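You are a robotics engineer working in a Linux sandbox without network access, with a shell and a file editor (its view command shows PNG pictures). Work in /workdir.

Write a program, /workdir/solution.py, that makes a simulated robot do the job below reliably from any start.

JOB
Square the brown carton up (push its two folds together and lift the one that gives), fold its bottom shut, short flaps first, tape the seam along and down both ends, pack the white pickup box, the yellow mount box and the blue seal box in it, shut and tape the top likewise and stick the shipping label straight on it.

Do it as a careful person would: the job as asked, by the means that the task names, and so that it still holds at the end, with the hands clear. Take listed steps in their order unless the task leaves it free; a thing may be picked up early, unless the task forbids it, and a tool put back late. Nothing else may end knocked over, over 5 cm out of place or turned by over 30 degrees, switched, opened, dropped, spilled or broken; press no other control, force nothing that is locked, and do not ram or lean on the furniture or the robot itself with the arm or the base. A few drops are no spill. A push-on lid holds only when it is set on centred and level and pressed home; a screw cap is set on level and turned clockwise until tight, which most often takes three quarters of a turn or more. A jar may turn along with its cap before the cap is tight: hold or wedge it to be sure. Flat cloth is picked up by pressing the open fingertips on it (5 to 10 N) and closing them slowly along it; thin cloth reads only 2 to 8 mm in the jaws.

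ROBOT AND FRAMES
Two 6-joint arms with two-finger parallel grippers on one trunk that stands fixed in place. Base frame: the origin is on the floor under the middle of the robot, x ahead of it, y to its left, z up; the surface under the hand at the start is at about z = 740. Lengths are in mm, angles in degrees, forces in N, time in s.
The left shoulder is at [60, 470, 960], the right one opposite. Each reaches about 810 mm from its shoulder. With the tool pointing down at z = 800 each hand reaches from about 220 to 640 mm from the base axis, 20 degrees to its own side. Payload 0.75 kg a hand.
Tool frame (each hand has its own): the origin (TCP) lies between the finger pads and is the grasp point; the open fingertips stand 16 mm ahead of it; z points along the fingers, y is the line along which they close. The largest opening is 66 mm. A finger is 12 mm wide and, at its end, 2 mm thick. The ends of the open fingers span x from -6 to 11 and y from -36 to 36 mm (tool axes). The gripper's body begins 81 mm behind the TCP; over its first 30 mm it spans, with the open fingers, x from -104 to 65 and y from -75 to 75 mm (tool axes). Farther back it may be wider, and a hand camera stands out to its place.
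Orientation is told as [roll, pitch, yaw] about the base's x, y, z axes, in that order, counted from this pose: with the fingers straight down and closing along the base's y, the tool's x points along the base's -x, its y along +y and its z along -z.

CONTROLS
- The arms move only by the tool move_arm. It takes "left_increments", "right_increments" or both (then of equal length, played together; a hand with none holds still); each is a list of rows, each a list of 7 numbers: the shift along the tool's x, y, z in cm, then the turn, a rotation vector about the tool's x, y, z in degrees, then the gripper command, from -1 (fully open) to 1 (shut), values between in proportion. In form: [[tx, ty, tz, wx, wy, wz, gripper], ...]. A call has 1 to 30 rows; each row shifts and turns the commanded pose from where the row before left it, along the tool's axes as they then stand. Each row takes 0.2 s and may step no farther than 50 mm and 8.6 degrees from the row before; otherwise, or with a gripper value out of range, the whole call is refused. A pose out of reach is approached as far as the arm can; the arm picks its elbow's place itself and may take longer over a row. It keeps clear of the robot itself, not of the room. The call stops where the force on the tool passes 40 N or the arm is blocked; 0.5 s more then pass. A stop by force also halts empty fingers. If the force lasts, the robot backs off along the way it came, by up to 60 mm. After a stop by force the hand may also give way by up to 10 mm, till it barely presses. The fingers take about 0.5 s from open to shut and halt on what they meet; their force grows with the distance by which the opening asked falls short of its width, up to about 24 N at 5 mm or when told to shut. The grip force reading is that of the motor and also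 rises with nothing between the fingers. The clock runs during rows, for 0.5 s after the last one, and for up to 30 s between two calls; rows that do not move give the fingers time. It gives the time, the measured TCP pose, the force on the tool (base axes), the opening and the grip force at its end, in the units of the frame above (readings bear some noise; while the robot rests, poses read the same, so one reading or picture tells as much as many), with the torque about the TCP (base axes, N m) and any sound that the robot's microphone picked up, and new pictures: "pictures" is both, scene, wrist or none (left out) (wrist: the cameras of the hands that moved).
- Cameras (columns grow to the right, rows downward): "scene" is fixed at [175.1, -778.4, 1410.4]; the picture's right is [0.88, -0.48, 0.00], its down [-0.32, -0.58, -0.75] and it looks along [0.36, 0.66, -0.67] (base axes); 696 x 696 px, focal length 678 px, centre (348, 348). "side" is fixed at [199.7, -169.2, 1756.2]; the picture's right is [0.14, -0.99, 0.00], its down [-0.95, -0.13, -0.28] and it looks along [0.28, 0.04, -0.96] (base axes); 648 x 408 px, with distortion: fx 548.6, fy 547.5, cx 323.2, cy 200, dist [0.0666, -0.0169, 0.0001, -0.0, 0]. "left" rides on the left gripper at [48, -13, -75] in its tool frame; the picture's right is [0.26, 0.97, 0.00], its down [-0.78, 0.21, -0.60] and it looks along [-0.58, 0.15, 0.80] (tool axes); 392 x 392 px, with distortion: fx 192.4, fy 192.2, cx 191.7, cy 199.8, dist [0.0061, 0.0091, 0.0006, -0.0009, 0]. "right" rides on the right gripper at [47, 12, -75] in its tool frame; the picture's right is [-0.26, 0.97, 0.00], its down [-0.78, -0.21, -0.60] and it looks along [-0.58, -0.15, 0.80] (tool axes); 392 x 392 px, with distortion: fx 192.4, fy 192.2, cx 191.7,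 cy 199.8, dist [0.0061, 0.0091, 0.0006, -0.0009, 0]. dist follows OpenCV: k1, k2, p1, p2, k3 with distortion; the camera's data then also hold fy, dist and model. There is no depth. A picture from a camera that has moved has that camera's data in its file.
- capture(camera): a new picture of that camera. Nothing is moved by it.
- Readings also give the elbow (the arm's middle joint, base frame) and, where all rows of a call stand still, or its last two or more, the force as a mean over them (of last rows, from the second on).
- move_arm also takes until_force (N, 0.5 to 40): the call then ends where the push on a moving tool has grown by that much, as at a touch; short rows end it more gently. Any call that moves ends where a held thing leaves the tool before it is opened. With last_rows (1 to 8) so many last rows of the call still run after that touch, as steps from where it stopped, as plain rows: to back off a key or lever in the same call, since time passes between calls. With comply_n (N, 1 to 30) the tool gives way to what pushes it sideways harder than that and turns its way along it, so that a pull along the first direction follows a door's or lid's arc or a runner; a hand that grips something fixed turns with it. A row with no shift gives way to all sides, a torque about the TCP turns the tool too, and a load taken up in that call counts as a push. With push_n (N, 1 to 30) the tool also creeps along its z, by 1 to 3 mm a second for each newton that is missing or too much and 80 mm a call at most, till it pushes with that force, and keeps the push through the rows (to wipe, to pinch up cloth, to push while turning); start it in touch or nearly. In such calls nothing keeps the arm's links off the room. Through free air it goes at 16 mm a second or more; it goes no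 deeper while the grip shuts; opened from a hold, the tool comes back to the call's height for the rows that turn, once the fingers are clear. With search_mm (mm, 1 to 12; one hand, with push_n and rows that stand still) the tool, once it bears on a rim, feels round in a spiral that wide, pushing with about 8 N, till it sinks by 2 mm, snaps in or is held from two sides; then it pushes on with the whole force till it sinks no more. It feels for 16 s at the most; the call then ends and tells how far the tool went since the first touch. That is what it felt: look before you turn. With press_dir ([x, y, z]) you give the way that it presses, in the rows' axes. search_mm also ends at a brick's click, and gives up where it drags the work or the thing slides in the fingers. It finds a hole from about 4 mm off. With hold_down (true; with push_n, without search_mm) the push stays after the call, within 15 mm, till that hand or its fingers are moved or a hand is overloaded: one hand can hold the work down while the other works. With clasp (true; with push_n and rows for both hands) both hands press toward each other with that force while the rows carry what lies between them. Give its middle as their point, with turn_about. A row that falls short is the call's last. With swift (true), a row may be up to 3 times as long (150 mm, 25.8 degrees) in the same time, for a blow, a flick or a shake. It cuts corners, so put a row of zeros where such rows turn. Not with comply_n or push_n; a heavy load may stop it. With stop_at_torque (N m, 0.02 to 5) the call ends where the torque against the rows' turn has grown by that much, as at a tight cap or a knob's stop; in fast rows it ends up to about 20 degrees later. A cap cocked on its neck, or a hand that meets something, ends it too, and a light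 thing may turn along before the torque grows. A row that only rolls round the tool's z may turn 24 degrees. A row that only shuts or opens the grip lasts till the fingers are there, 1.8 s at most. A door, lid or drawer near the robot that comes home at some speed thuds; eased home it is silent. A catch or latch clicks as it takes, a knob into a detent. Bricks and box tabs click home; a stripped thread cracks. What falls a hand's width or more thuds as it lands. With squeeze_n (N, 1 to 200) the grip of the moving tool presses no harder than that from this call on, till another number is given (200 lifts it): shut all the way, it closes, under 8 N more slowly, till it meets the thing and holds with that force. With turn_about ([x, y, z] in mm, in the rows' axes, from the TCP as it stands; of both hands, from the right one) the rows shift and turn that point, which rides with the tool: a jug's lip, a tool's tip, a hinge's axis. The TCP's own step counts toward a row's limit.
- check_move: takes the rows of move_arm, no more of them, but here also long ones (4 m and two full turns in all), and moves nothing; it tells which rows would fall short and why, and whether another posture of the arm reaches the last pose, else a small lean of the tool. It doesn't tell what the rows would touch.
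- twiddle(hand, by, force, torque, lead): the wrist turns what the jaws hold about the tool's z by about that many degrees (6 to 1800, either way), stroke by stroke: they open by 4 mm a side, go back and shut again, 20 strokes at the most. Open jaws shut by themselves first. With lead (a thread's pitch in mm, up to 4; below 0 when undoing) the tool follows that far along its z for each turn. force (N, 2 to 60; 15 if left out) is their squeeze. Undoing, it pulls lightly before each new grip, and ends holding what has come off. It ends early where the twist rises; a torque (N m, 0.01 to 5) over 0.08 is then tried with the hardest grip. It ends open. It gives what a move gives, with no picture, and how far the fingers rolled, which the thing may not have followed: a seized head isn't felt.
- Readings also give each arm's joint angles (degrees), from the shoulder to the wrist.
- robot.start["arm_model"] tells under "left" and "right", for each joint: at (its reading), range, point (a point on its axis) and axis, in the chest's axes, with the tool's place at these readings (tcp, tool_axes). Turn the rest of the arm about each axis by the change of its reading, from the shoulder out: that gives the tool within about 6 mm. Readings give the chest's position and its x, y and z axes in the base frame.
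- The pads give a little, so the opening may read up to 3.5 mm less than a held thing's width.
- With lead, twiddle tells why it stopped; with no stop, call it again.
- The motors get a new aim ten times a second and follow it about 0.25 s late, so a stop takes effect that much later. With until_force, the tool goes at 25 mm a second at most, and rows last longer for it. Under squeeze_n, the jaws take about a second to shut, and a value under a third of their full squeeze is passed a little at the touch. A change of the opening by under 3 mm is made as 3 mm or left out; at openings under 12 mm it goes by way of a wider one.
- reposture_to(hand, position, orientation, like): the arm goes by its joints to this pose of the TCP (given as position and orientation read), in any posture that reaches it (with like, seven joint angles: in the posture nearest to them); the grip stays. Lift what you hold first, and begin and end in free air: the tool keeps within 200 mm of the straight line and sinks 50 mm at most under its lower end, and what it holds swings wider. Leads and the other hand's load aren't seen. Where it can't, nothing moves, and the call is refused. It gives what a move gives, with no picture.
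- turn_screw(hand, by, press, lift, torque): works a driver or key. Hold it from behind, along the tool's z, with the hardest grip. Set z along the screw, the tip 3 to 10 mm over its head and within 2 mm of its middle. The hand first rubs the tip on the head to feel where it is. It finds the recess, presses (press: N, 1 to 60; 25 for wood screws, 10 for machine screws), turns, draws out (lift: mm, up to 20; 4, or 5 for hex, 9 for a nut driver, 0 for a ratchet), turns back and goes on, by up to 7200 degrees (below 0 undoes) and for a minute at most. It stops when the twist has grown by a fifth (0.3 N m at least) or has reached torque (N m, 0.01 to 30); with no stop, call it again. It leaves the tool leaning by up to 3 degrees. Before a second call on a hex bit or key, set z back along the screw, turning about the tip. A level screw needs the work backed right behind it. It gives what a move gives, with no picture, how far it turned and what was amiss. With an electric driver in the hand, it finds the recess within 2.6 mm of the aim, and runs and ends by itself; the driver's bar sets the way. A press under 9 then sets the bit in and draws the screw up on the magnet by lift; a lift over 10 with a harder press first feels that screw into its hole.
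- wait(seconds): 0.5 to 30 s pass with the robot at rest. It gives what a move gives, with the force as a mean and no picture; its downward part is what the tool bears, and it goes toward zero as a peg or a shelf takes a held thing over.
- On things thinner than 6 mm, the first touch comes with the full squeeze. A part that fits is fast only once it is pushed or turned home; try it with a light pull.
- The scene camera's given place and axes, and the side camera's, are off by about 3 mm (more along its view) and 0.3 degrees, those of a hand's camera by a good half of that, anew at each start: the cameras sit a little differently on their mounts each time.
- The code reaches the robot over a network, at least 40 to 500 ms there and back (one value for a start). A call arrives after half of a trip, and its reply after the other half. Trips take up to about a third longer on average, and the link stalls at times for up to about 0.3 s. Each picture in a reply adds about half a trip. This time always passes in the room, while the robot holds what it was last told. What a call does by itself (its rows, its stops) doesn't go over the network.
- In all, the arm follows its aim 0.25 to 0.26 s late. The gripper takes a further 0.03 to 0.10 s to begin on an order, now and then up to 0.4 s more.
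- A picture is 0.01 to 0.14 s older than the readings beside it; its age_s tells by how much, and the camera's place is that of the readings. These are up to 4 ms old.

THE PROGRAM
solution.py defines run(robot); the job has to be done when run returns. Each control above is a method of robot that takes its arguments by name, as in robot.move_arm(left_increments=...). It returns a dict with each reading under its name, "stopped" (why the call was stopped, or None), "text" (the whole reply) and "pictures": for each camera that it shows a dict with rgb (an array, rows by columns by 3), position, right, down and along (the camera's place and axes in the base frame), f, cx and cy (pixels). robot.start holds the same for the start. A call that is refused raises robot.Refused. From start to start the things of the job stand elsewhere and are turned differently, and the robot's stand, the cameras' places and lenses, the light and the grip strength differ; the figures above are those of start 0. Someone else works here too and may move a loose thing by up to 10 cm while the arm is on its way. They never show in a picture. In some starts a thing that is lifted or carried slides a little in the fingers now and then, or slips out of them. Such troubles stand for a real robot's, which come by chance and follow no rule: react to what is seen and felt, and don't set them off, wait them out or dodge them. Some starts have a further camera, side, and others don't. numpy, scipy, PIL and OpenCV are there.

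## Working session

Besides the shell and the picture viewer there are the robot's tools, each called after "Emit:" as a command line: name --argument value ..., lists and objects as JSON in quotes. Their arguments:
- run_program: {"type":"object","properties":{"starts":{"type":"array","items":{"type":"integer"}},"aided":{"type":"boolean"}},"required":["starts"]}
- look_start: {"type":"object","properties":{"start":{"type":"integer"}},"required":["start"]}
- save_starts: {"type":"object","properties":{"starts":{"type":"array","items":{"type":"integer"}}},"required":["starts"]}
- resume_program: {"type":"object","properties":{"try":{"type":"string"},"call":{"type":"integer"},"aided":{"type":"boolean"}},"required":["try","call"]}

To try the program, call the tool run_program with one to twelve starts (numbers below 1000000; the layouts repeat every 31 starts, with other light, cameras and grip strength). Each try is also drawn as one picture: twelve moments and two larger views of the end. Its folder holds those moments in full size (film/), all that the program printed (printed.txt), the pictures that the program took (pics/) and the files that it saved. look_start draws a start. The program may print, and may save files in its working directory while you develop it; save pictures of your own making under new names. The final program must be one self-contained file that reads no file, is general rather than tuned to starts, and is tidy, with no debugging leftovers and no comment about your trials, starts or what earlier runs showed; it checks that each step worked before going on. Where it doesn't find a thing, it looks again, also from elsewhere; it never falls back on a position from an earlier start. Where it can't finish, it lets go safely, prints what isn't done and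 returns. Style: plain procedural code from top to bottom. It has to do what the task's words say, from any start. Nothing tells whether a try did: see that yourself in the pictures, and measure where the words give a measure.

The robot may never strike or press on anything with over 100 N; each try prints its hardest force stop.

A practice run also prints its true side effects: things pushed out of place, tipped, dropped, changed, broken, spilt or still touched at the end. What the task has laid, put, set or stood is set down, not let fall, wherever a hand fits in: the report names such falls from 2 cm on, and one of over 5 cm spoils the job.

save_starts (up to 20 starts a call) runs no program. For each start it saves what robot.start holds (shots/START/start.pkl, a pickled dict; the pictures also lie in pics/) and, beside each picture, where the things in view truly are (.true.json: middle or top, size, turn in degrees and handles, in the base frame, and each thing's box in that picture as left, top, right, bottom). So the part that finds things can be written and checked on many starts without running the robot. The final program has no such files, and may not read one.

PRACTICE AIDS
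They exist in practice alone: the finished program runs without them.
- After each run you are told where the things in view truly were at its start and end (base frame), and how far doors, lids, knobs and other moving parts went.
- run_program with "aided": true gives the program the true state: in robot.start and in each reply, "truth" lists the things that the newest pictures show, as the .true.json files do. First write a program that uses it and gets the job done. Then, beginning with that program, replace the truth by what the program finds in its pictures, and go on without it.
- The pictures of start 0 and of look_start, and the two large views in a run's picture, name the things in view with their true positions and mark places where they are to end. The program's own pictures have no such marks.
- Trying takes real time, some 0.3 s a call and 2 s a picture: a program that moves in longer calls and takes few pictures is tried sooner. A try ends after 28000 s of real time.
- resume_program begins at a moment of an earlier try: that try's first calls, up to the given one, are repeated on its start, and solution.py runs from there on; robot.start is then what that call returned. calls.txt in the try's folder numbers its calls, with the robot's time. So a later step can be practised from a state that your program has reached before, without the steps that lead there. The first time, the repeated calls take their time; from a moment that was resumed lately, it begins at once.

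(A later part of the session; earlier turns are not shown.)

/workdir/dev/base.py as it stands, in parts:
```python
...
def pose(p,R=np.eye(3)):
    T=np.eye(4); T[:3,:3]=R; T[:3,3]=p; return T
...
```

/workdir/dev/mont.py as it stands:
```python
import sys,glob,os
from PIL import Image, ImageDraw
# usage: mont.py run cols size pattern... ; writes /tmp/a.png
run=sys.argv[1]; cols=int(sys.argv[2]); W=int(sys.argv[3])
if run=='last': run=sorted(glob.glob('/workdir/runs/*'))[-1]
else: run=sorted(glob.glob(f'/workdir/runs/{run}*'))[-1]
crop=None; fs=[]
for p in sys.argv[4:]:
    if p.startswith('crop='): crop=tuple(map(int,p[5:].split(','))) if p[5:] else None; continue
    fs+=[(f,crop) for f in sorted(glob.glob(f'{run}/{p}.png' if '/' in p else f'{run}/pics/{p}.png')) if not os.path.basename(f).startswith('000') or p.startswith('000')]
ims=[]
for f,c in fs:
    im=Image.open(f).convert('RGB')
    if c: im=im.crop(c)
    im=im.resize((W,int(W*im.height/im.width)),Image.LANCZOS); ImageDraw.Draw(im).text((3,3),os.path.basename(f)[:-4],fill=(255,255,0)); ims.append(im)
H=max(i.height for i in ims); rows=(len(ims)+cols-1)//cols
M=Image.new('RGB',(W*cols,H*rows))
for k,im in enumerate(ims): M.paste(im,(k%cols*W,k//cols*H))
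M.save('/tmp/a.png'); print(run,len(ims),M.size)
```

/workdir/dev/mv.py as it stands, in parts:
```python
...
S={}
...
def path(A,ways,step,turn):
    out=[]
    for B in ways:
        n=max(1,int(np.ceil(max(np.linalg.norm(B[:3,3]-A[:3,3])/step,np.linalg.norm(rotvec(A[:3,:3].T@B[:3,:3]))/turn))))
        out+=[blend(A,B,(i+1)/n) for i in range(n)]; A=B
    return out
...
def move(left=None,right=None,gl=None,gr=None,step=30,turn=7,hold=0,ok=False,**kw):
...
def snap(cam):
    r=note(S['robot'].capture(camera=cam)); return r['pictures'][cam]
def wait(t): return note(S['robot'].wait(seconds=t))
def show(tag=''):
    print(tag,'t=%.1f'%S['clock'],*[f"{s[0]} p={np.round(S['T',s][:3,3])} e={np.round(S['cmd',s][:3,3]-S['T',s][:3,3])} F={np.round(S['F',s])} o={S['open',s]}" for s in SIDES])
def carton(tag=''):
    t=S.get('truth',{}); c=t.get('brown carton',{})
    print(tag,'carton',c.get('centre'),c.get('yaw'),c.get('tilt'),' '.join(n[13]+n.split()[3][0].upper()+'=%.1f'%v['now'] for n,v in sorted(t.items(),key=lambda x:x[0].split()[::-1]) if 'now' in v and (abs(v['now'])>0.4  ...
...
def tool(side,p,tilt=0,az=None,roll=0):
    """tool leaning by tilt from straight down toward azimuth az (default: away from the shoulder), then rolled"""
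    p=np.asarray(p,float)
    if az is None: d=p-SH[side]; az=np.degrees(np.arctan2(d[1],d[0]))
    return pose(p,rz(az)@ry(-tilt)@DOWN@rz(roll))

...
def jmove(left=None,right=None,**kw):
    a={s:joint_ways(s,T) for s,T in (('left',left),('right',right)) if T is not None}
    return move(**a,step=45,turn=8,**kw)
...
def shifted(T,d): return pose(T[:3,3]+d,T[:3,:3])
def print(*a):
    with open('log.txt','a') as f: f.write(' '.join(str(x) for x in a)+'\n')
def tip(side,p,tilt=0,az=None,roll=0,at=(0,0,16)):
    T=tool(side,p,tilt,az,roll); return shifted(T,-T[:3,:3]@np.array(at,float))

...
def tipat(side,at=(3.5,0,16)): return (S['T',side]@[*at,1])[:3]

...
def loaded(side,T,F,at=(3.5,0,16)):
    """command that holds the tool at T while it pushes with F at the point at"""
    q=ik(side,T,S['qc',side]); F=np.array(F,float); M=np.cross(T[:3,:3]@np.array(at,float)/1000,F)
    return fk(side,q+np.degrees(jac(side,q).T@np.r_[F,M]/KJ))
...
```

Emit:
run_program --starts '[10]' --aided true

```text
start 10: the program ran to its end; ended at 36 s after 22 calls; force stops 0; side effects: pack carton right is still touched; pack carton back is still touched; pack carton left is still touched; picture: runs/030_start10/film.png
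truly, at the start (base frame, mm): white pickup box middle [309.0, -508.0, 757.0], turned -71.0 degrees; brown carton inside top [344.0, -109.0, 818.0], turned -87.0 degrees; yellow mount box middle [366.0, 218.0, 760.0], turned 34.0 degrees; blue seal box middle [341.0, 96.0, 755.0], turned -35.0 degrees; shipping label middle [568.0, -398.0, 815.0], turned -95.0 degrees; brown carton left bottom flap middle [302.0, -76.0, 748.0], turned to 0.0 degrees (shut 90.0, open 0.0); brown carton left wall middle [387.0, -72.0, 748.0], turned to 2.0 degrees (shut 90.0, open 0.0); brown carton front bottom flap middle [300.0, -111.0, 742.0], turned to 0.0 degrees (shut 90.0, open 0.0); brown carton left top flap middle [471.0, -67.0, 748.0], turned to 0.0 degrees (shut 90.0, open 0.0); brown carton front top flap middle [477.0, -102.0, 742.0], turned to 0.0 degrees (shut 90.0, open 0.0); brown carton back wall middle [396.0, -256.0, 751.0], turned to 178.0 degrees (shut 90.0, open 0.0); brown carton back bottom flap middle [307.0, -261.0, 751.0], turned to 0.0 degrees (shut 90.0, open 0.0); brown carton back top flap middle [484.0, -252.0, 751.0], turned to 0.0 degrees (shut 90.0, open 0.0); label feeder middle [594.0, -400.0, 777.0], turned -95.0 degrees; red tape gun middle [549.0, 230.0, 769.0], turned -78.0 degrees
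truly, at the end (base frame, mm): brown carton middle [391.0, -107.0, 742.0], turned -88.0 degrees; white pickup box middle [309.0, -508.0, 757.0], turned -71.0 degrees; brown carton inside top [347.0, -109.0, 819.0], turned -88.0 degrees; yellow mount box middle [366.0, 218.0, 760.0], turned 34.0 degrees; blue seal box middle [297.0, 326.0, 755.0], turned -35.0 degrees; shipping label middle [568.0, -398.0, 815.0], turned -95.0 degrees; brown carton left wall middle [390.0, -71.0, 756.0], turned to 8.1 degrees (shut 90.0, open 0.0); brown carton right wall middle [398.0, -292.0, 752.0], turned to 8.1 degrees (shut 90.0, open 0.0); brown carton left bottom flap middle [305.0, -74.0, 756.0], turned to 0.0 degrees (shut 90.0, open 0.0); brown carton back wall middle [396.0, -256.0, 767.0], turned to 171.9 degrees (shut 90.0, open 0.0); brown carton right top flap middle [483.0, -289.0, 752.0], turned to -0.0 degrees (shut 90.0, open 0.0); brown carton right bottom flap middle [313.0, -295.0, 752.0], turned to 0.0 degrees (shut 90.0, open 0.0); brown carton left top flap middle [475.0, -68.0, 756.0], turned to 0.0 degrees (shut 90.0, open 0.0); brown carton front bottom flap middle [303.0, -110.0, 742.0], turned to 0.1 degrees (shut 90.0, open 0.0); brown carton back top flap middle [485.0, -253.0, 767.0], turned to 0.0 degrees (shut 90.0, open 0.0); brown carton back bottom flap middle [308.0, -259.0, 767.0], turned to 0.0 degrees (shut 90.0, open 0.0)
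truly, parts that move: brown carton left bottom flap turns from 90 (shut) to 0 (open) degrees: 0 at the start, 0 to 0 on the way, 0 at the end; brown carton left wall turns from 90 (shut) to 0 (open) degrees: 2 at the start, 2 to 8.1 on the way, 8.1 at the end; brown carton front bottom flap turns from 90 (shut) to 0 (open) degrees: 0 at the start, 0 to 0.1 on the way, 0.1 at the end; brown carton left top flap turns from 90 (shut) to 0 (open) degrees: 0 at the start, 0 to 0 on the way, 0 at the end; brown carton front top flap turns from 90 (shut) to 0 (open) degrees: 0 at the start, 0 to 0 on the way, 0 at the end; brown carton back wall turns from 90 (shut) to 0 (open) degrees: 178 at the start, 171.9 to 178 on the way, 171.9 at the end; brown carton back bottom flap turns from 90 (shut) to 0 (open) degrees: 0 at the start, 0 to 0 on the way, 0 at the end; brown carton back top flap turns from 90 (shut) to 0 (open) degrees: 0 at the start, 0 to 0 on the way, 0 at the end
```

```bash
cd /workdir; dev/l | cut -c1-140
```

```text
/workdir/runs/030_start10
CFG ((50, 90, (3.5, -2, 16), 3), (46, 0, (9.5, 0, 16), 8.5))
down [-8.2 -1.2  1.4] [384.   -1.1   0.2]
4 0 [-0.6 -1.8  3.9] [377.4   1.4   0.3] [-7. 12.  6.] [ 2. -6. -3.]
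 carton None None None lW=2.0 back [395.0, -257.0, 751.0]
12 0 [-0.1 -0.5  4.2] [377.6   3.   -0.1] [-0. 15.  3.] [  4. -15.   0.]
 carton None None None lW=2.0 back [395.0, -257.0, 751.0]
21 0 [-0.2  1.5  4.4] [377.4   2.7  -0.1] [ 2. 20.  2.] [  3. -22.  -3.]
 carton None None None lW=2.0 back [397.0, -257.0, 751.0]
21 10 [-0.3  1.3  4.2] [377.    4.4   6.7] [ 2. 19.  2.] [  8. -21.  -8.]
 carton None None None lW=4.4 back [396.0, -257.0, 757.0]
21 18 [-0.3  1.2  4.1] [376.2   4.2  16.2] [ 2. 20.  3.] [  8. -21.  -7.]
 carton [391.0, -107.0, 742.0] -88.0 0 lW=8.1 back [396.0, -256.0, 767.0]
```

```bash
cd /workdir
cat > solution.py <<'EOF'
import sys; sys.path.insert(0,'/workdir/dev')
from mv import *
S['resume']='030'
@guard
def run(robot):
        yaw=-86.6; C=pose([382.2,2.85,740],rz(yaw)); W=lambda u,v,z:(C@[u,v,z,1])[:3]; U=C[:3,0]
        (tl,rl,al,dl),(tr,rr,ar,dr)=((50,90,(3.5,-2,16),3),(46,0,(9.5,0,16),8.5))
        L=lambda u,z:tip('left',W(u-dl,0,z),tl,yaw,rl,at=al)
        R=lambda u,z:tip('right',W(u+dr,0,z),tr,yaw+180,rr,at=ar)
        loc=lambda s,a:np.round((inv(C)@[*tipat(s,a),1])[:3],1)
        for a,F in ((14,16),(22,11),(32,7),(45,4),(60,3),(75,2),(88,2),(97,2)):
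            r=move(left=loaded('left',L(0,-3),U*F),right=loaded('right',R(220+150*np.cos(np.radians(a)),150*np.sin(np.radians(a))-4),-U*F),step=6,pictures='scene',ok=True)
            print(a,loc('left',al),loc('right',ar),S['F','left'].round(),S['F','right'].round()); carton()
        move(right=shifted(S['cmd','right'],U*45),step=5,pictures='scene',ok=True); carton('released')
        wait(5); snap('scene'); carton('5 s')
        wait(20); snap('scene'); carton('25 s')
EOF
```

```text
(no output)
```

Emit:
resume_program --try "030_start10" --call 22 --aided true

```text
start 10: the program ran to its end; ended at 78 s after 13 calls; force stops 0; side effects: pack carton right is still touched; pack carton left is still touched; picture: runs/031_start10/film.png
truly, at the start (base frame, mm): white pickup box middle [309.0, -508.0, 757.0], turned -71.0 degrees; brown carton inside top [344.0, -109.0, 818.0], turned -87.0 degrees; yellow mount box middle [366.0, 218.0, 760.0], turned 34.0 degrees; blue seal box middle [341.0, 96.0, 755.0], turned -35.0 degrees; shipping label middle [568.0, -398.0, 815.0], turned -95.0 degrees; brown carton left bottom flap middle [302.0, -76.0, 748.0], turned to 0.0 degrees (shut 90.0, open 0.0); brown carton left wall middle [387.0, -72.0, 748.0], turned to 2.0 degrees (shut 90.0, open 0.0); brown carton front bottom flap middle [300.0, -111.0, 742.0], turned to 0.0 degrees (shut 90.0, open 0.0); brown carton left top flap middle [471.0, -67.0, 748.0], turned to 0.0 degrees (shut 90.0, open 0.0); brown carton front top flap middle [477.0, -102.0, 742.0], turned to 0.0 degrees (shut 90.0, open 0.0); brown carton back wall middle [396.0, -256.0, 751.0], turned to 178.0 degrees (shut 90.0, open 0.0); brown carton back bottom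 flap middle [307.0, -261.0, 751.0], turned to 0.0 degrees (shut 90.0, open 0.0); brown carton back top flap middle [484.0, -252.0, 751.0], turned to 0.0 degrees (shut 90.0, open 0.0); label feeder middle [594.0, -400.0, 777.0], turned -95.0 degrees; red tape gun middle [549.0, 230.0, 769.0], turned -78.0 degrees
truly, at the end (base frame, mm): brown carton middle [391.0, -113.0, 742.0], turned -87.0 degrees; white pickup box middle [309.0, -508.0, 757.0], turned -71.0 degrees; brown carton inside top [347.0, -115.0, 818.0], turned -87.0 degrees; yellow mount box middle [366.0, 218.0, 760.0], turned 34.0 degrees; blue seal box middle [297.0, 326.0, 755.0], turned -35.0 degrees; shipping label middle [568.0, -398.0, 815.0], turned -95.0 degrees; brown carton left wall middle [386.0, -11.0, 818.0], turned to 82.0 degrees (shut 90.0, open 0.0); brown carton right wall middle [398.0, -235.0, 818.0], turned to 82.0 degrees (shut 90.0, open 0.0); brown carton left bottom flap middle [301.0, -16.0, 818.0], turned to 0.0 degrees (shut 90.0, open 0.0); brown carton left top flap middle [471.0, -7.0, 818.0], turned to 0.0 degrees (shut 90.0, open 0.0); brown carton right bottom flap middle [313.0, -239.0, 818.0], turned to 0.0 degrees (shut 90.0, open 0.0); brown carton back wall middle [392.0, -133.0, 894.0], turned to 98.0 degrees (shut 90.0, open 0.0); brown carton right top flap middle [483.0, -230.0, 818.0], turned to -0.0 degrees (shut 90.0, open 0.0); brown carton front bottom flap middle [303.0, -117.0, 742.0], turned to 0.1 degrees (shut 90.0, open 0.0); brown carton back bottom flap middle [304.0, -138.0, 894.0], turned to 0.0 degrees (shut 90.0, open 0.0); brown carton back top flap middle [481.0, -129.0, 894.0], turned to 0.0 degrees (shut 90.0, open 0.0)
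truly, parts that move: brown carton left bottom flap turns from 90 (shut) to 0 (open) degrees: 0 at the start, 0 to 0 on the way, 0 at the end; brown carton left wall turns from 90 (shut) to 0 (open) degrees: 2 at the start, 2 to 97.4 on the way, 82 at the end; brown carton front bottom flap turns from 90 (shut) to 0 (open) degrees: 0 at the start, 0 to 0.1 on the way, 0.1 at the end; brown carton left top flap turns from 90 (shut) to 0 (open) degrees: 0 at the start, 0 to 0 on the way, 0 at the end; brown carton front top flap turns from 90 (shut) to 0 (open) degrees: 0 at the start, 0 to 0 on the way, 0 at the end; brown carton back wall turns from 90 (shut) to 0 (open) degrees: 178 at the start, 82.6 to 178 on the way, 98 at the end; brown carton back bottom flap turns from 90 (shut) to 0 (open) degrees: 0 at the start, 0 to 0 on the way, 0 at the end; brown carton back top flap turns from 90 (shut) to 0 (open) degrees: 0 at the start, 0 to 0 on the way, 0 at the end
```

```bash
cd /workdir; dev/l | cut -c1-140;  python dev/mont.py last 4 340 crop=100,120,560,500 '0*_scene'
```

```text
/workdir/runs/031_start10
14 [-2.8  0.6  4. ] [371.2  -1.9  29. ] [-7. 24.  8.] [ -2. -16.  -6.]
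 carton [392.0, -108.0, 742.0] -88.0 0 lW=13.3 back [397.0, -254.0, 780.0]
22 [-2.5  1.4  3.6] [365.8   3.3  50. ] [-7. 20.  7.] [  8. -12.  -5.]
 carton [393.0, -110.0, 742.0] -88.0 0 lW=21.7 back [398.0, -249.0, 801.0]
32 [-2.3  1.7  3.4] [354.4   2.6  74. ] [-3. 12.  5.] [10. -9. -4.]
 carton [394.0, -110.0, 742.0] -88.0 0 lW=32.0 back [398.0, -237.0, 825.0]
45 [-2.7  1.8  3.2] [335.7   2.4  99. ] [-5.  8.  7.] [ 6. -4. -6.]
 carton [394.0, -111.0, 742.0] -88.0 0 lW=44.1 rW=44.1 back [398.0, -218.0, 850.0]
60 [-3.3  3.   3. ] [306.4   0.5 123.3] [-3.  7.  6.] [ 1. -5. -2.]
 carton [394.0, -111.0, 742.0] -88.0 0 lW=58.6 rW=58.6 back [397.0, -189.0, 874.0]
75 [-4.4  2.5 -0.5] [270.4   0.2 139.4] [-0.  4.  3.] [ 0. -5. -0.]
 carton [394.0, -108.0, 742.0] -88.0 0 lW=73.1 rW=73.1 back [395.0, -152.0, 889.0]
88 [-3.6  0.6 -0.7] [234.5  -0.9 146.8] [-0.  4.  2.] [-5. -4.  2.]
 carton [392.0, -110.0, 742.0] -88.0 0 lW=87.8 rW=87.8 back [392.0, -116.0, 896.0]
97 [-2.4 -1.5 -1. ] [211.1  -2.4 146.5] [-0.  3.  2.] [-8. -5.  1.]
 carton [390.0, -111.0, 742.0] -88.0 0 lW=97.4 rW=97.4 back [390.0, -93.0, 895.0]
released carton [392.0, -112.0, 742.0] -87.0 0 lW=82.2 rW=82.2 back [393.0, -132.0, 894.0]
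5 s carton [392.0, -112.0, 742.0] -87.0 0 lW=82.0 rW=82.0 back [393.0, -133.0, 894.0]
25 s carton [391.0, -113.0, 742.0] -87.0 0 lW=82.0 rW=82.0 back [392.0, -133.0, 894.0]
/workdir/runs/031_start10 12 (1360, 840)
```

View /tmp/a.png

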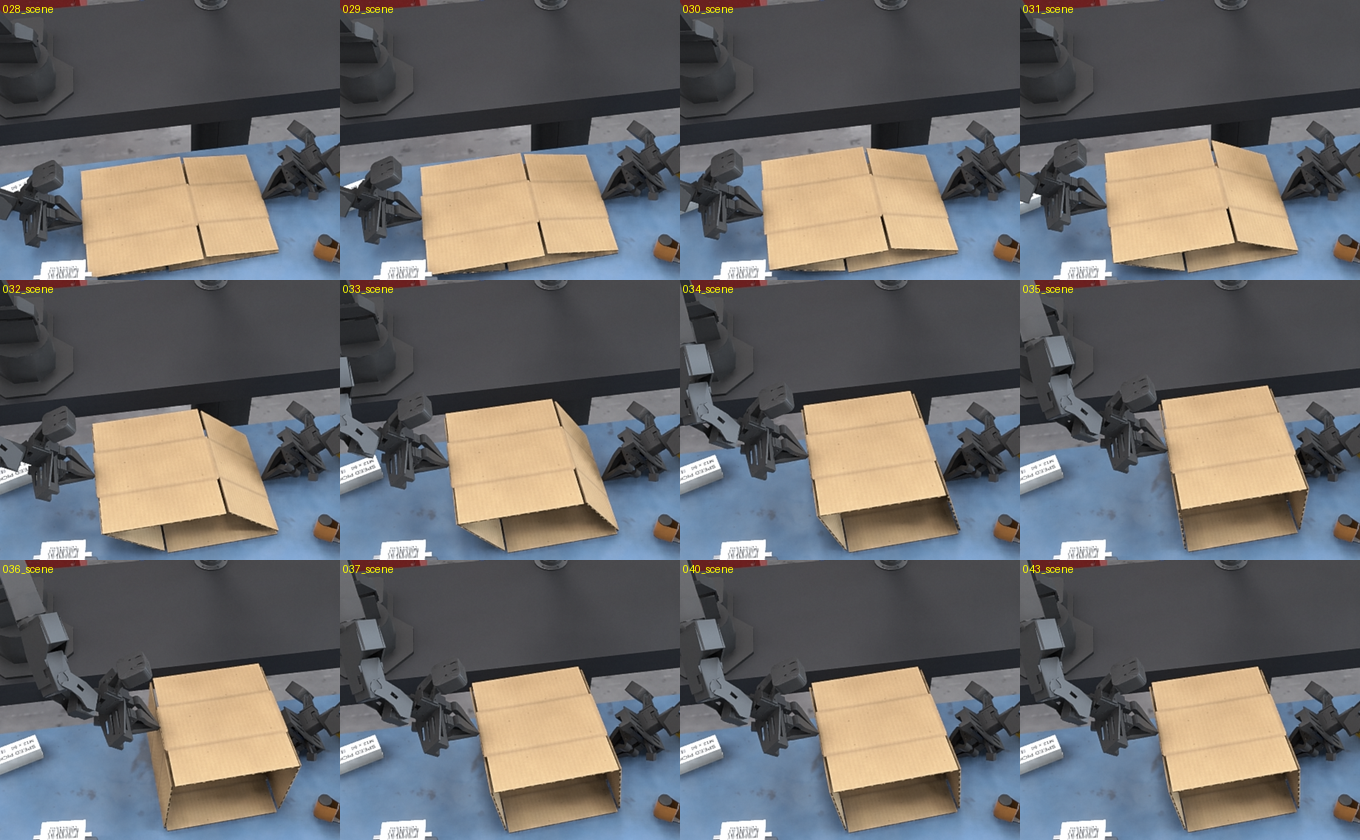

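```bash
cd /workdir; cat > solution.py <<'EOF'
import sys; sys.path.insert(0,'/workdir/dev')
from mv import *
S['resume']='031'
@guard
def run(robot):
        yaw=-86.6; C=pose([382.2,2.85,740],rz(yaw)); W=lambda u,v,z:(C@[u,v,z,1])[:3]; U=C[:3,0]
        (tl,rl,al,dl),(tr,rr,ar,dr)=((50,90,(3.5,-2,16),3),(46,0,(9.5,0,16),8.5))
        L=lambda u,z:tip('left',W(u-dl,0,z),tl,yaw,rl,at=al)
        R=lambda u,z:tip('right',W(u+dr,0,z),tr,yaw+180,rr,at=ar)
        arc=lambda a,F=0:loaded('right',R(220+150*np.cos(np.radians(a)),150*np.sin(np.radians(a))-6),-U*F)
        loc=lambda s,a:np.round((inv(C)@[*tipat(s,a),1])[:3],1)
        move(right=[arc(70),arc(60),shifted(arc(50),U*20)],step=6,pictures='scene',ok=True); carton('released'); print(loc('right',ar))
        wait(10); snap('scene'); carton('10 s')
        for top in (104,112):
            move(right=[arc(a,2) for a in range(55,top,8)]+[arc(top,2)],step=8,pictures='scene',ok=True); carton(f'top {top}'); print(loc('left',al),loc('right',ar))
            move(right=[arc(a) for a in range(top-8,55,-8)]+[shifted(arc(50),U*20)],step=8,pictures='scene',ok=True); carton('released')
        move(right=[arc(a,2) for a in range(55,104,8)]+[arc(104,2)],step=8,pictures='scene',ok=True); carton('hold'); wait(15)
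        move(right=[arc(a) for a in range(96,55,-8)]+[shifted(arc(50),U*20)],step=8,pictures='scene',ok=True); carton('released')
EOF
tail -8 runs/031*/calls.txt
```

```text
28 45.7 s move_arm
29 47.5 s move_arm
30 48.9 s move_arm
31 51.3 s move_arm
32 56.9 s wait
33 56.9 s capture
34 77.5 s wait
35 77.6 s capture
```

Emit:
resume_program --try "031_start10" --call 31 --aided true

```text
start 10: the program ran to its end; ended at 116 s after 10 calls; force stops 0; side effects: pack carton is still touched; picture: runs/032_start10/film.png
truly, at the start (base frame, mm): white pickup box middle [309.0, -508.0, 757.0], turned -71.0 degrees; brown carton inside top [344.0, -109.0, 818.0], turned -87.0 degrees; yellow mount box middle [366.0, 218.0, 760.0], turned 34.0 degrees; blue seal box middle [341.0, 96.0, 755.0], turned -35.0 degrees; shipping label middle [568.0, -398.0, 815.0], turned -95.0 degrees; brown carton left bottom flap middle [302.0, -76.0, 748.0], turned to 0.0 degrees (shut 90.0, open 0.0); brown carton left wall middle [387.0, -72.0, 748.0], turned to 2.0 degrees (shut 90.0, open 0.0); brown carton front bottom flap middle [300.0, -111.0, 742.0], turned to 0.0 degrees (shut 90.0, open 0.0); brown carton left top flap middle [471.0, -67.0, 748.0], turned to 0.0 degrees (shut 90.0, open 0.0); brown carton front top flap middle [477.0, -102.0, 742.0], turned to 0.0 degrees (shut 90.0, open 0.0); brown carton back wall middle [396.0, -256.0, 751.0], turned to 178.0 degrees (shut 90.0, open 0.0); brown carton back bottom flap middle [307.0, -261.0, 751.0], turned to 0.0 degrees (shut 90.0, open 0.0); brown carton back top flap middle [484.0, -252.0, 751.0], turned to 0.0 degrees (shut 90.0, open 0.0); label feeder middle [594.0, -400.0, 777.0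], turned -95.0 degrees; red tape gun middle [549.0, 230.0, 769.0], turned -78.0 degrees
truly, at the end (base frame, mm): brown carton middle [393.0, -113.0, 742.0], turned -86.0 degrees; white pickup box middle [309.0, -508.0, 757.0], turned -71.0 degrees; brown carton inside top [348.0, -116.0, 818.0], turned -86.0 degrees; yellow mount box middle [366.0, 218.0, 760.0], turned 34.0 degrees; blue seal box middle [297.0, 326.0, 755.0], turned -35.0 degrees; shipping label middle [568.0, -398.0, 815.0], turned -95.0 degrees; brown carton left wall middle [389.0, -61.0, 792.0], turned to 38.4 degrees (shut 90.0, open 0.0); brown carton right wall middle [404.0, -283.0, 789.0], turned to 38.4 degrees (shut 90.0, open 0.0); brown carton left bottom flap middle [304.0, -66.0, 792.0], turned to 0.0 degrees (shut 90.0, open 0.0); brown carton back wall middle [400.0, -230.0, 839.0], turned to 141.6 degrees (shut 90.0, open 0.0); brown carton left top flap middle [474.0, -55.0, 792.0], turned to 0.0 degrees (shut 90.0, open 0.0); brown carton right bottom flap middle [319.0, -288.0, 789.0], turned to 0.0 degrees (shut 90.0, open 0.0); brown carton right top flap middle [488.0, -277.0, 789.0], turned to -0.0 degrees (shut 90.0, open 0.0); brown carton back bottom flap middle [312.0, -236.0, 839.0], turned to 0.0 degrees (shut 90.0, open 0.0); brown carton front bottom flap middle [304.0, -119.0, 742.0], turned to 0.1 degrees (shut 90.0, open 0.0); brown carton back top flap middle [489.0, -224.0, 839.0], turned to 0.0 degrees (shut 90.0, open 0.0)
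truly, parts that move: brown carton left bottom flap turns from 90 (shut) to 0 (open) degrees: 0 at the start, 0 to 0 on the way, 0 at the end; brown carton left wall turns from 90 (shut) to 0 (open) degrees: 2 at the start, 2 to 97.4 on the way, 38.4 at the end; brown carton front bottom flap turns from 90 (shut) to 0 (open) degrees: 0 at the start, 0 to 0.1 on the way, 0.1 at the end; brown carton left top flap turns from 90 (shut) to 0 (open) degrees: 0 at the start, 0 to 0 on the way, 0 at the end; brown carton front top flap turns from 90 (shut) to 0 (open) degrees: 0 at the start, 0 to 0.1 on the way, 0.1 at the end; brown carton back wall turns from 90 (shut) to 0 (open) degrees: 178 at the start, 82.6 to 178 on the way, 141.6 at the end; brown carton back bottom flap turns from 90 (shut) to 0 (open) degrees: 0 at the start, 0 to 0 on the way, 0 at the end; brown carton back top flap turns from 90 (shut) to 0 (open) degrees: 0 at the start, 0 to 0 on the way, 0 at the end
```

```bash
cd /workdir; dev/l | cut -c1-140;  python dev/mont.py last 4 340 crop=100,120,560,500 '0*_scene'
```

```text
/workdir/runs/032_start10
released carton [393.0, -112.0, 742.0] -86.0 0 lW=38.4 rW=38.4 back [400.0, -229.0, 839.0]
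[343.    3.8 113.4]
10 s carton [393.0, -112.0, 742.0] -86.0 0 lW=38.4 rW=38.4 back [400.0, -229.0, 839.0]
top 104 carton [393.0, -112.0, 742.0] -86.0 0 lW=38.4 rW=38.4 back [400.0, -230.0, 839.0]
[-0.  -3.6 -0.5] [188.2  -4.6 141.3]
released carton [393.0, -113.0, 742.0] -86.0 0 lW=38.4 rW=38.4 back [400.0, -230.0, 839.0]
top 112 carton [393.0, -113.0, 742.0] -86.0 0 lW=38.4 rW=38.4 back [400.0, -230.0, 839.0]
[ 0.3 -3.8 -0.5] [169.4  -4.6 134.5]
released carton [393.0, -113.0, 742.0] -86.0 0 lW=38.4 rW=38.4 back [400.0, -230.0, 839.0]
hold carton [393.0, -113.0, 742.0] -86.0 0 lW=38.4 rW=38.4 back [400.0, -230.0, 839.0]
released carton [393.0, -113.0, 742.0] -86.0 0 lW=38.4 rW=38.4 back [400.0, -230.0, 839.0]
/workdir/runs/032_start10 9 (1360, 840)
```

```bash
cd /workdir
cat > solution.py <<'EOF'
import sys; sys.path.insert(0,'/workdir/dev')
from mv import *
S['resume']='032'
@guard
def run(robot):
        yaw=-86.6; C=pose([382.2,2.85,740],rz(yaw)); W=lambda u,v,z:(C@[u,v,z,1])[:3]; U=C[:3,0]; Z=np.array([0,0,1.])
        L=lambda u,z:tip('left',W(u-3,0,z),50,yaw,90,at=(3.5,-2,16))
        cu=lambda a:(226+150*np.cos(np.radians(a)),7+150*np.sin(np.radians(a)))
        def R(a,tilt=18,du=-58,dz=0,F=(0,0,0)):
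            u,z=cu(a); T=tip('right',W(u+du,0,z+dz),tilt,yaw+180,90); T=shifted(T,-np.sign(T[:3,1]@-U)*T[:3,1]*34)
            return loaded('right',T,F)
        jmove(right=R(38,dz=60,du=-45),gr=-1); move(right=R(38,dz=8,du=-45),step=8,pictures='scene'); carton('fork')
        move(right=[R(a,dz=6,F=-U*3) for a in range(40,91,10)],step=8,pictures='scene'); carton('90')
        move(right=R(92,F=-U*3-Z*10),step=8,pictures='scene'); carton('pressed'); show()
        move(left=[L(-30,15),L(-120,200)],step=20,pictures='scene'); carton('left away'); jmove(left=tool('left',(300,330,1000)))
        for a,t in ((110,18),(130,14),(150,8),(165,3),(178,0)):
            move(right=R(a,t,du=-58+(a-90)*0.2,F=-U*2-Z*8),step=8,pictures='scene'); carton(a)
        wait(1)
        move(right=[R(a,t,du=-40,dz=dz) for a,t,dz in ((165,0,3),(150,0,5),(130,0,8),(110,0,12),(90,0,25))],step=8,pictures='scene'); carton('released')
        move(right=shifted(S['cmd','right'],[0,-50,60])); wait(5); snap('scene'); carton('5 s')
EOF
head -34 runs/032*/calls.txt | tail -4; python dev/dry.py 032 55.5
```

```text
31 51.3 s move_arm
32 55.7 s move_arm
33 66.3 s wait
34 66.3 s capture
DRY ok 45 s
```

Emit:
resume_program --try "032_start10" --call 32 --aided true

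```text
start 10: the program ran to its end; ended at 87 s after 11 calls; force stops 1, the hardest at 40 N; side effects: pack carton back is still touched; picture: runs/033_start10/film.png
truly, at the start (base frame, mm): white pickup box middle [309.0, -508.0, 757.0], turned -71.0 degrees; brown carton inside top [344.0, -109.0, 818.0], turned -87.0 degrees; yellow mount box middle [366.0, 218.0, 760.0], turned 34.0 degrees; blue seal box middle [341.0, 96.0, 755.0], turned -35.0 degrees; shipping label middle [568.0, -398.0, 815.0], turned -95.0 degrees; brown carton left bottom flap middle [302.0, -76.0, 748.0], turned to 0.0 degrees (shut 90.0, open 0.0); brown carton left wall middle [387.0, -72.0, 748.0], turned to 2.0 degrees (shut 90.0, open 0.0); brown carton front bottom flap middle [300.0, -111.0, 742.0], turned to 0.0 degrees (shut 90.0, open 0.0); brown carton left top flap middle [471.0, -67.0, 748.0], turned to 0.0 degrees (shut 90.0, open 0.0); brown carton front top flap middle [477.0, -102.0, 742.0], turned to 0.0 degrees (shut 90.0, open 0.0); brown carton back wall middle [396.0, -256.0, 751.0], turned to 178.0 degrees (shut 90.0, open 0.0); brown carton back bottom flap middle [307.0, -261.0, 751.0], turned to 0.0 degrees (shut 90.0, open 0.0); brown carton back top flap middle [484.0, -252.0, 751.0], turned to 0.0 degrees (shut 90.0, open 0.0); label feeder middle [594.0, -400.0, 777.0], turned -95.0 degrees; red tape gun middle [549.0, 230.0, 769.0], turned -78.0 degrees
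truly, at the end (base frame, mm): brown carton middle [409.0, -92.0, 742.0], turned -88.0 degrees; white pickup box middle [309.0, -508.0, 757.0], turned -71.0 degrees; brown carton inside top [364.0, -94.0, 818.0], turned -88.0 degrees; yellow mount box middle [366.0, 218.0, 760.0], turned 34.0 degrees; blue seal box middle [297.0, 326.0, 755.0], turned -35.0 degrees; shipping label middle [568.0, -398.0, 815.0], turned -95.0 degrees; brown carton right wall middle [411.0, -150.0, 798.0], turned to 135.0 degrees (shut 90.0, open 0.0); brown carton back wall middle [404.0, 14.0, 851.0], turned to 45.0 degrees (shut 90.0, open 0.0); brown carton right bottom flap middle [326.0, -154.0, 798.0], turned to 0.0 degrees (shut 90.0, open 0.0); brown carton back bottom flap middle [316.0, 10.0, 851.0], turned to 0.0 degrees (shut 90.0, open 0.0); brown carton right top flap middle [496.0, -147.0, 798.0], turned to -0.0 degrees (shut 90.0, open 0.0); brown carton back top flap middle [493.0, 17.0, 851.0], turned to 0.0 degrees (shut 90.0, open 0.0); brown carton front bottom flap middle [320.0, -96.0, 742.0], turned to 0.1 degrees (shut 90.0, open 0.0); brown carton front top flap middle [497.0, -89.0, 742.0], turned to 0.1 degrees (shut 90.0, open 0.0); brown carton left wall middle [402.0, 72.0, 795.0], turned to 135.0 degrees (shut 90.0, open 0.0); brown carton left bottom flap middle [317.0, 68.0, 795.0], turned to 0.0 degrees (shut 90.0, open 0.0)
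truly, parts that move: brown carton left bottom flap turns from 90 (shut) to 0 (open) degrees: 0 at the start, 0 to 0 on the way, 0 at the end; brown carton left wall turns from 90 (shut) to 0 (open) degrees: 2 at the start, 2 to 135 on the way, 135 at the end; brown carton front bottom flap turns from 90 (shut) to 0 (open) degrees: 0 at the start, 0 to 0.1 on the way, 0.1 at the end; brown carton left top flap turns from 90 (shut) to 0 (open) degrees: 0 at the start, 0 to 1.7 on the way, 1.7 at the end; brown carton front top flap turns from 90 (shut) to 0 (open) degrees: 0 at the start, 0 to 0.1 on the way, 0.1 at the end; brown carton back wall turns from 90 (shut) to 0 (open) degrees: 178 at the start, 45 to 178 on the way, 45 at the end; brown carton back bottom flap turns from 90 (shut) to 0 (open) degrees: 0 at the start, 0 to 0 on the way, 0 at the end; brown carton back top flap turns from 90 (shut) to 0 (open) degrees: 0 at the start, 0 to 0 on the way, 0 at the end
```

```bash
cd /workdir; dev/l | cut -c1-140;  python dev/mont.py last 4 340 crop=160,120,620,500 '0*_scene'
```

```text
/workdir/runs/033_start10
fork carton [393.0, -112.0, 742.0] -86.0 0 lW=38.4 rW=38.4 back [400.0, -229.0, 839.0]
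90 carton [393.0, -113.0, 744.0] -86.0 1 lW=88.2 rW=88.2 back [395.0, -116.0, 898.0]
pressed carton [394.0, -113.0, 742.0] -86.0 0 lW=90.8 rW=90.8 back [394.0, -111.0, 896.0]
 t=69.9 l p=[375.  14. 751.] e=[-0. -1. -1.] F=[ 1.  1. -1.] o=0.0 r p=[ 392. -195.  902.] e=[ -4.   1. -10.] F=[-7. -7. 13.] o=65.9
left away carton [394.0, -113.0, 742.0] -86.0 0 lW=90.9 rW=90.9 back [394.0, -110.0, 895.0]
110 carton [394.0, -112.0, 742.0] -86.0 0 lW=110.0 rW=110.0 back [390.0, -61.0, 886.0]
130 carton [393.0, -122.0, 742.0] -86.0 0 lW=133.9 rW=133.9 back [387.0, -18.0, 853.0]
STOP stopped in row 6 (right hand): the force on the tool passed its limit at 40 N (the readings are from after the
halt t=86.9 l p=[301. 329. 999.] e=[-1.  1.  1.] F=[ 2. -2.  2.] o=0.0 r p=[398. -80. 863.] e=[0. 0. 0.] F=[-0. -1.  2.] o=65.9
/workdir/runs/033_start10 9 (1360, 840)
```

View /tmp/a.png

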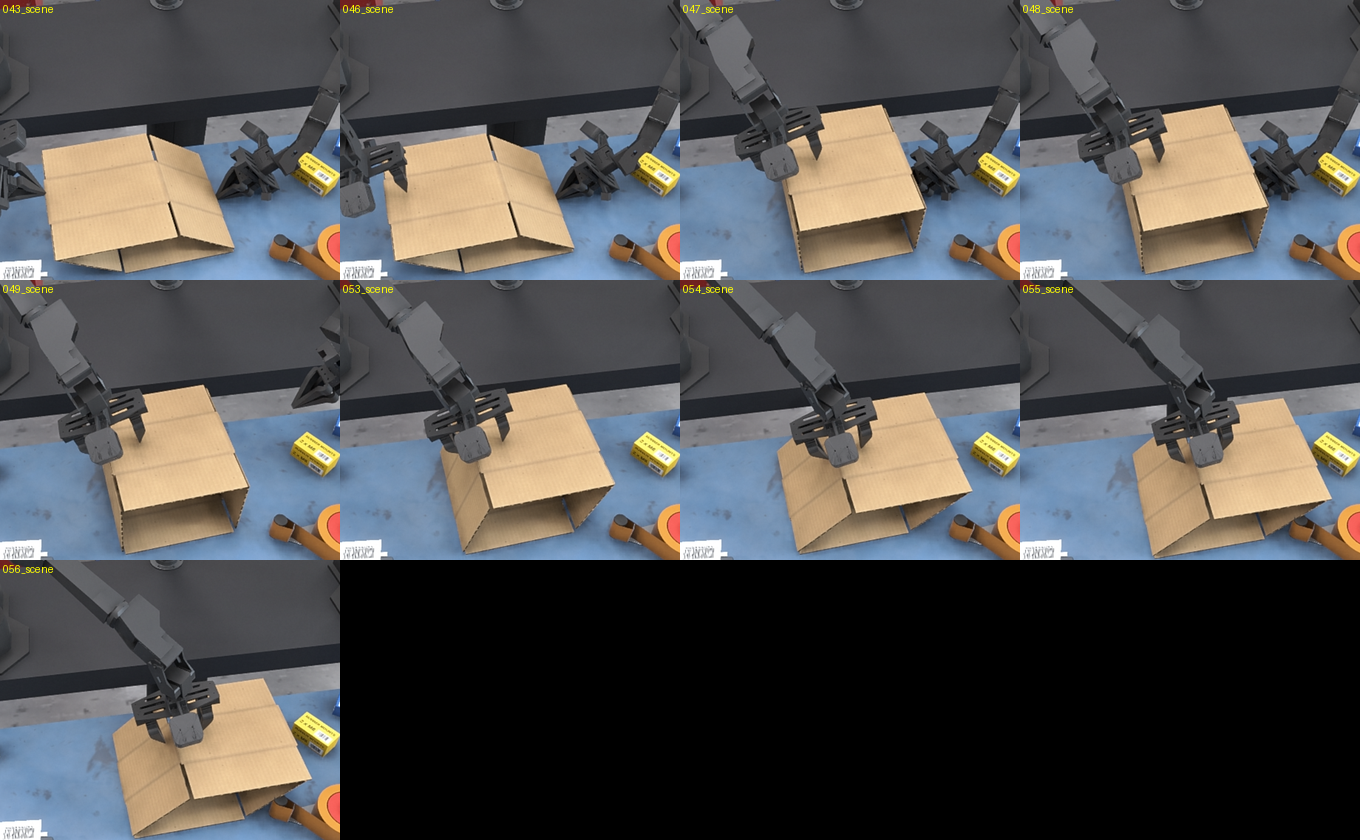

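```bash
cd /workdir
cat > solution.py <<'EOF'
import sys; sys.path.insert(0,'/workdir/dev')
from mv import *
S['resume']='033'
@guard
def run(robot):
        yaw=-86.6; C=pose([382.2,2.85,740],rz(yaw)); W=lambda u,v,z:(C@[u,v,z,1])[:3]; U=C[:3,0]; Z=np.array([0,0,1.])
        cu=lambda a:(226+150*np.cos(np.radians(a)),7+150*np.sin(np.radians(a)))
        def R(a,tilt=18,du=-58,dz=0,F=(0,0,0)):
            u,z=cu(a); T=tip('right',W(u+du,0,z+dz),tilt,yaw+180,90); T=shifted(T,-np.sign(T[:3,1]@-U)*T[:3,1]*34)
            return loaded('right',T,F)
        move(right=[R(a,t,du=-50,dz=dz) for a,t,dz in ((130,14,0),(110,18,4),(90,18,8),(70,18,15),(55,18,25))],step=8,pictures='scene',ok=True); carton('released')
        move(right=shifted(S['cmd','right'],[0,-50,90])); wait(5); snap('scene'); carton('5 s')
        wait(25); snap('scene'); carton('30 s')
EOF
tail -3 runs/033*/calls.txt
```

```text
41 84.6 s move_arm
42 86.9 s move_arm
43 87.0 s capture
```

Emit:
resume_program --try "033_start10" --call 43 --aided true

```text
start 10: the program ran to its end; ended at 127 s after 7 calls; force stops 1, the hardest at 40 N; side effects: none; picture: runs/034_start10/film.png
truly, at the start (base frame, mm): white pickup box middle [309.0, -508.0, 757.0], turned -71.0 degrees; brown carton inside top [344.0, -109.0, 818.0], turned -87.0 degrees; yellow mount box middle [366.0, 218.0, 760.0], turned 34.0 degrees; blue seal box middle [341.0, 96.0, 755.0], turned -35.0 degrees; shipping label middle [568.0, -398.0, 815.0], turned -95.0 degrees; brown carton left bottom flap middle [302.0, -76.0, 748.0], turned to 0.0 degrees (shut 90.0, open 0.0); brown carton left wall middle [387.0, -72.0, 748.0], turned to 2.0 degrees (shut 90.0, open 0.0); brown carton front bottom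 flap middle [300.0, -111.0, 742.0], turned to 0.0 degrees (shut 90.0, open 0.0); brown carton left top flap middle [471.0, -67.0, 748.0], turned to 0.0 degrees (shut 90.0, open 0.0); brown carton front top flap middle [477.0, -102.0, 742.0], turned to 0.0 degrees (shut 90.0, open 0.0); brown carton back wall middle [396.0, -256.0, 751.0], turned to 178.0 degrees (shut 90.0, open 0.0); brown carton back bottom flap middle [307.0, -261.0, 751.0], turned to 0.0 degrees (shut 90.0, open 0.0); brown carton back top flap middle [484.0, -252.0, 751.0], turned to 0.0 degrees (shut 90.0, open 0.0); label feeder middle [594.0, -400.0, 777.0], turned -95.0 degrees; red tape gun middle [549.0, 230.0, 769.0], turned -78.0 degrees
truly, at the end (base frame, mm): brown carton middle [399.0, -116.0, 742.0], turned -88.0 degrees; white pickup box middle [309.0, -508.0, 757.0], turned -71.0 degrees; yellow mount box middle [366.0, 218.0, 760.0], turned 34.0 degrees; blue seal box middle [297.0, 326.0, 755.0], turned -35.0 degrees; shipping label middle [568.0, -398.0, 815.0], turned -95.0 degrees; brown carton right wall middle [404.0, -234.0, 818.0], turned to 85.0 degrees (shut 90.0, open 0.0); brown carton right bottom flap middle [319.0, -238.0, 818.0], turned to 0.0 degrees (shut 90.0, open 0.0); brown carton right top flap middle [489.0, -231.0, 818.0], turned to -0.0 degrees (shut 90.0, open 0.0); brown carton back wall middle [400.0, -129.0, 895.0], turned to 95.0 degrees (shut 90.0, open 0.0); brown carton back bottom flap middle [311.0, -133.0, 895.0], turned to 0.0 degrees (shut 90.0, open 0.0); brown carton back top flap middle [488.0, -125.0, 895.0], turned to 0.0 degrees (shut 90.0, open 0.0); label feeder middle [594.0, -400.0, 777.0], turned -95.0 degrees; brown carton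 front bottom flap middle [310.0, -120.0, 742.0], turned to 0.1 degrees (shut 90.0, open 0.0); brown carton front top flap middle [488.0, -112.0, 742.0], turned to 0.1 degrees (shut 90.0, open 0.0); red tape gun middle [549.0, 230.0, 769.0], turned -78.0 degrees; brown carton left wall middle [394.0, -11.0, 819.0], turned to 85.0 degrees (shut 90.0, open 0.0)
truly, parts that move: brown carton left bottom flap turns from 90 (shut) to 0 (open) degrees: 0 at the start, 0 to 0 on the way, 0 at the end; brown carton left wall turns from 90 (shut) to 0 (open) degrees: 2 at the start, 2 to 135 on the way, 85 at the end; brown carton front bottom flap turns from 90 (shut) to 0 (open) degrees: 0 at the start, 0 to 0.1 on the way, 0.1 at the end; brown carton left top flap turns from 90 (shut) to 0 (open) degrees: 0 at the start, 0 to 1.7 on the way, 1.7 at the end; brown carton front top flap turns from 90 (shut) to 0 (open) degrees: 0 at the start, 0 to 0.1 on the way, 0.1 at the end; brown carton back wall turns from 90 (shut) to 0 (open) degrees: 178 at the start, 45 to 178 on the way, 95 at the end; brown carton back bottom flap turns from 90 (shut) to 0 (open) degrees: 0 at the start, 0 to 0 on the way, 0 at the end; brown carton back top flap turns from 90 (shut) to 0 (open) degrees: 0 at the start, 0 to 0 on the way, 0 at the end
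```

```bash
cd /workdir; dev/l | cut -c1-140
```

```text
/workdir/runs/034_start10
released carton [399.0, -116.0, 742.0] -88.0 0 lW=85.0 rW=85.0 back [400.0, -129.0, 895.0]
5 s carton [399.0, -116.0, 742.0] -88.0 0 lW=85.0 rW=85.0 back [400.0, -129.0, 895.0]
30 s carton [399.0, -116.0, 742.0] -88.0 0 lW=85.0 rW=85.0 back [400.0, -129.0, 895.0]
```

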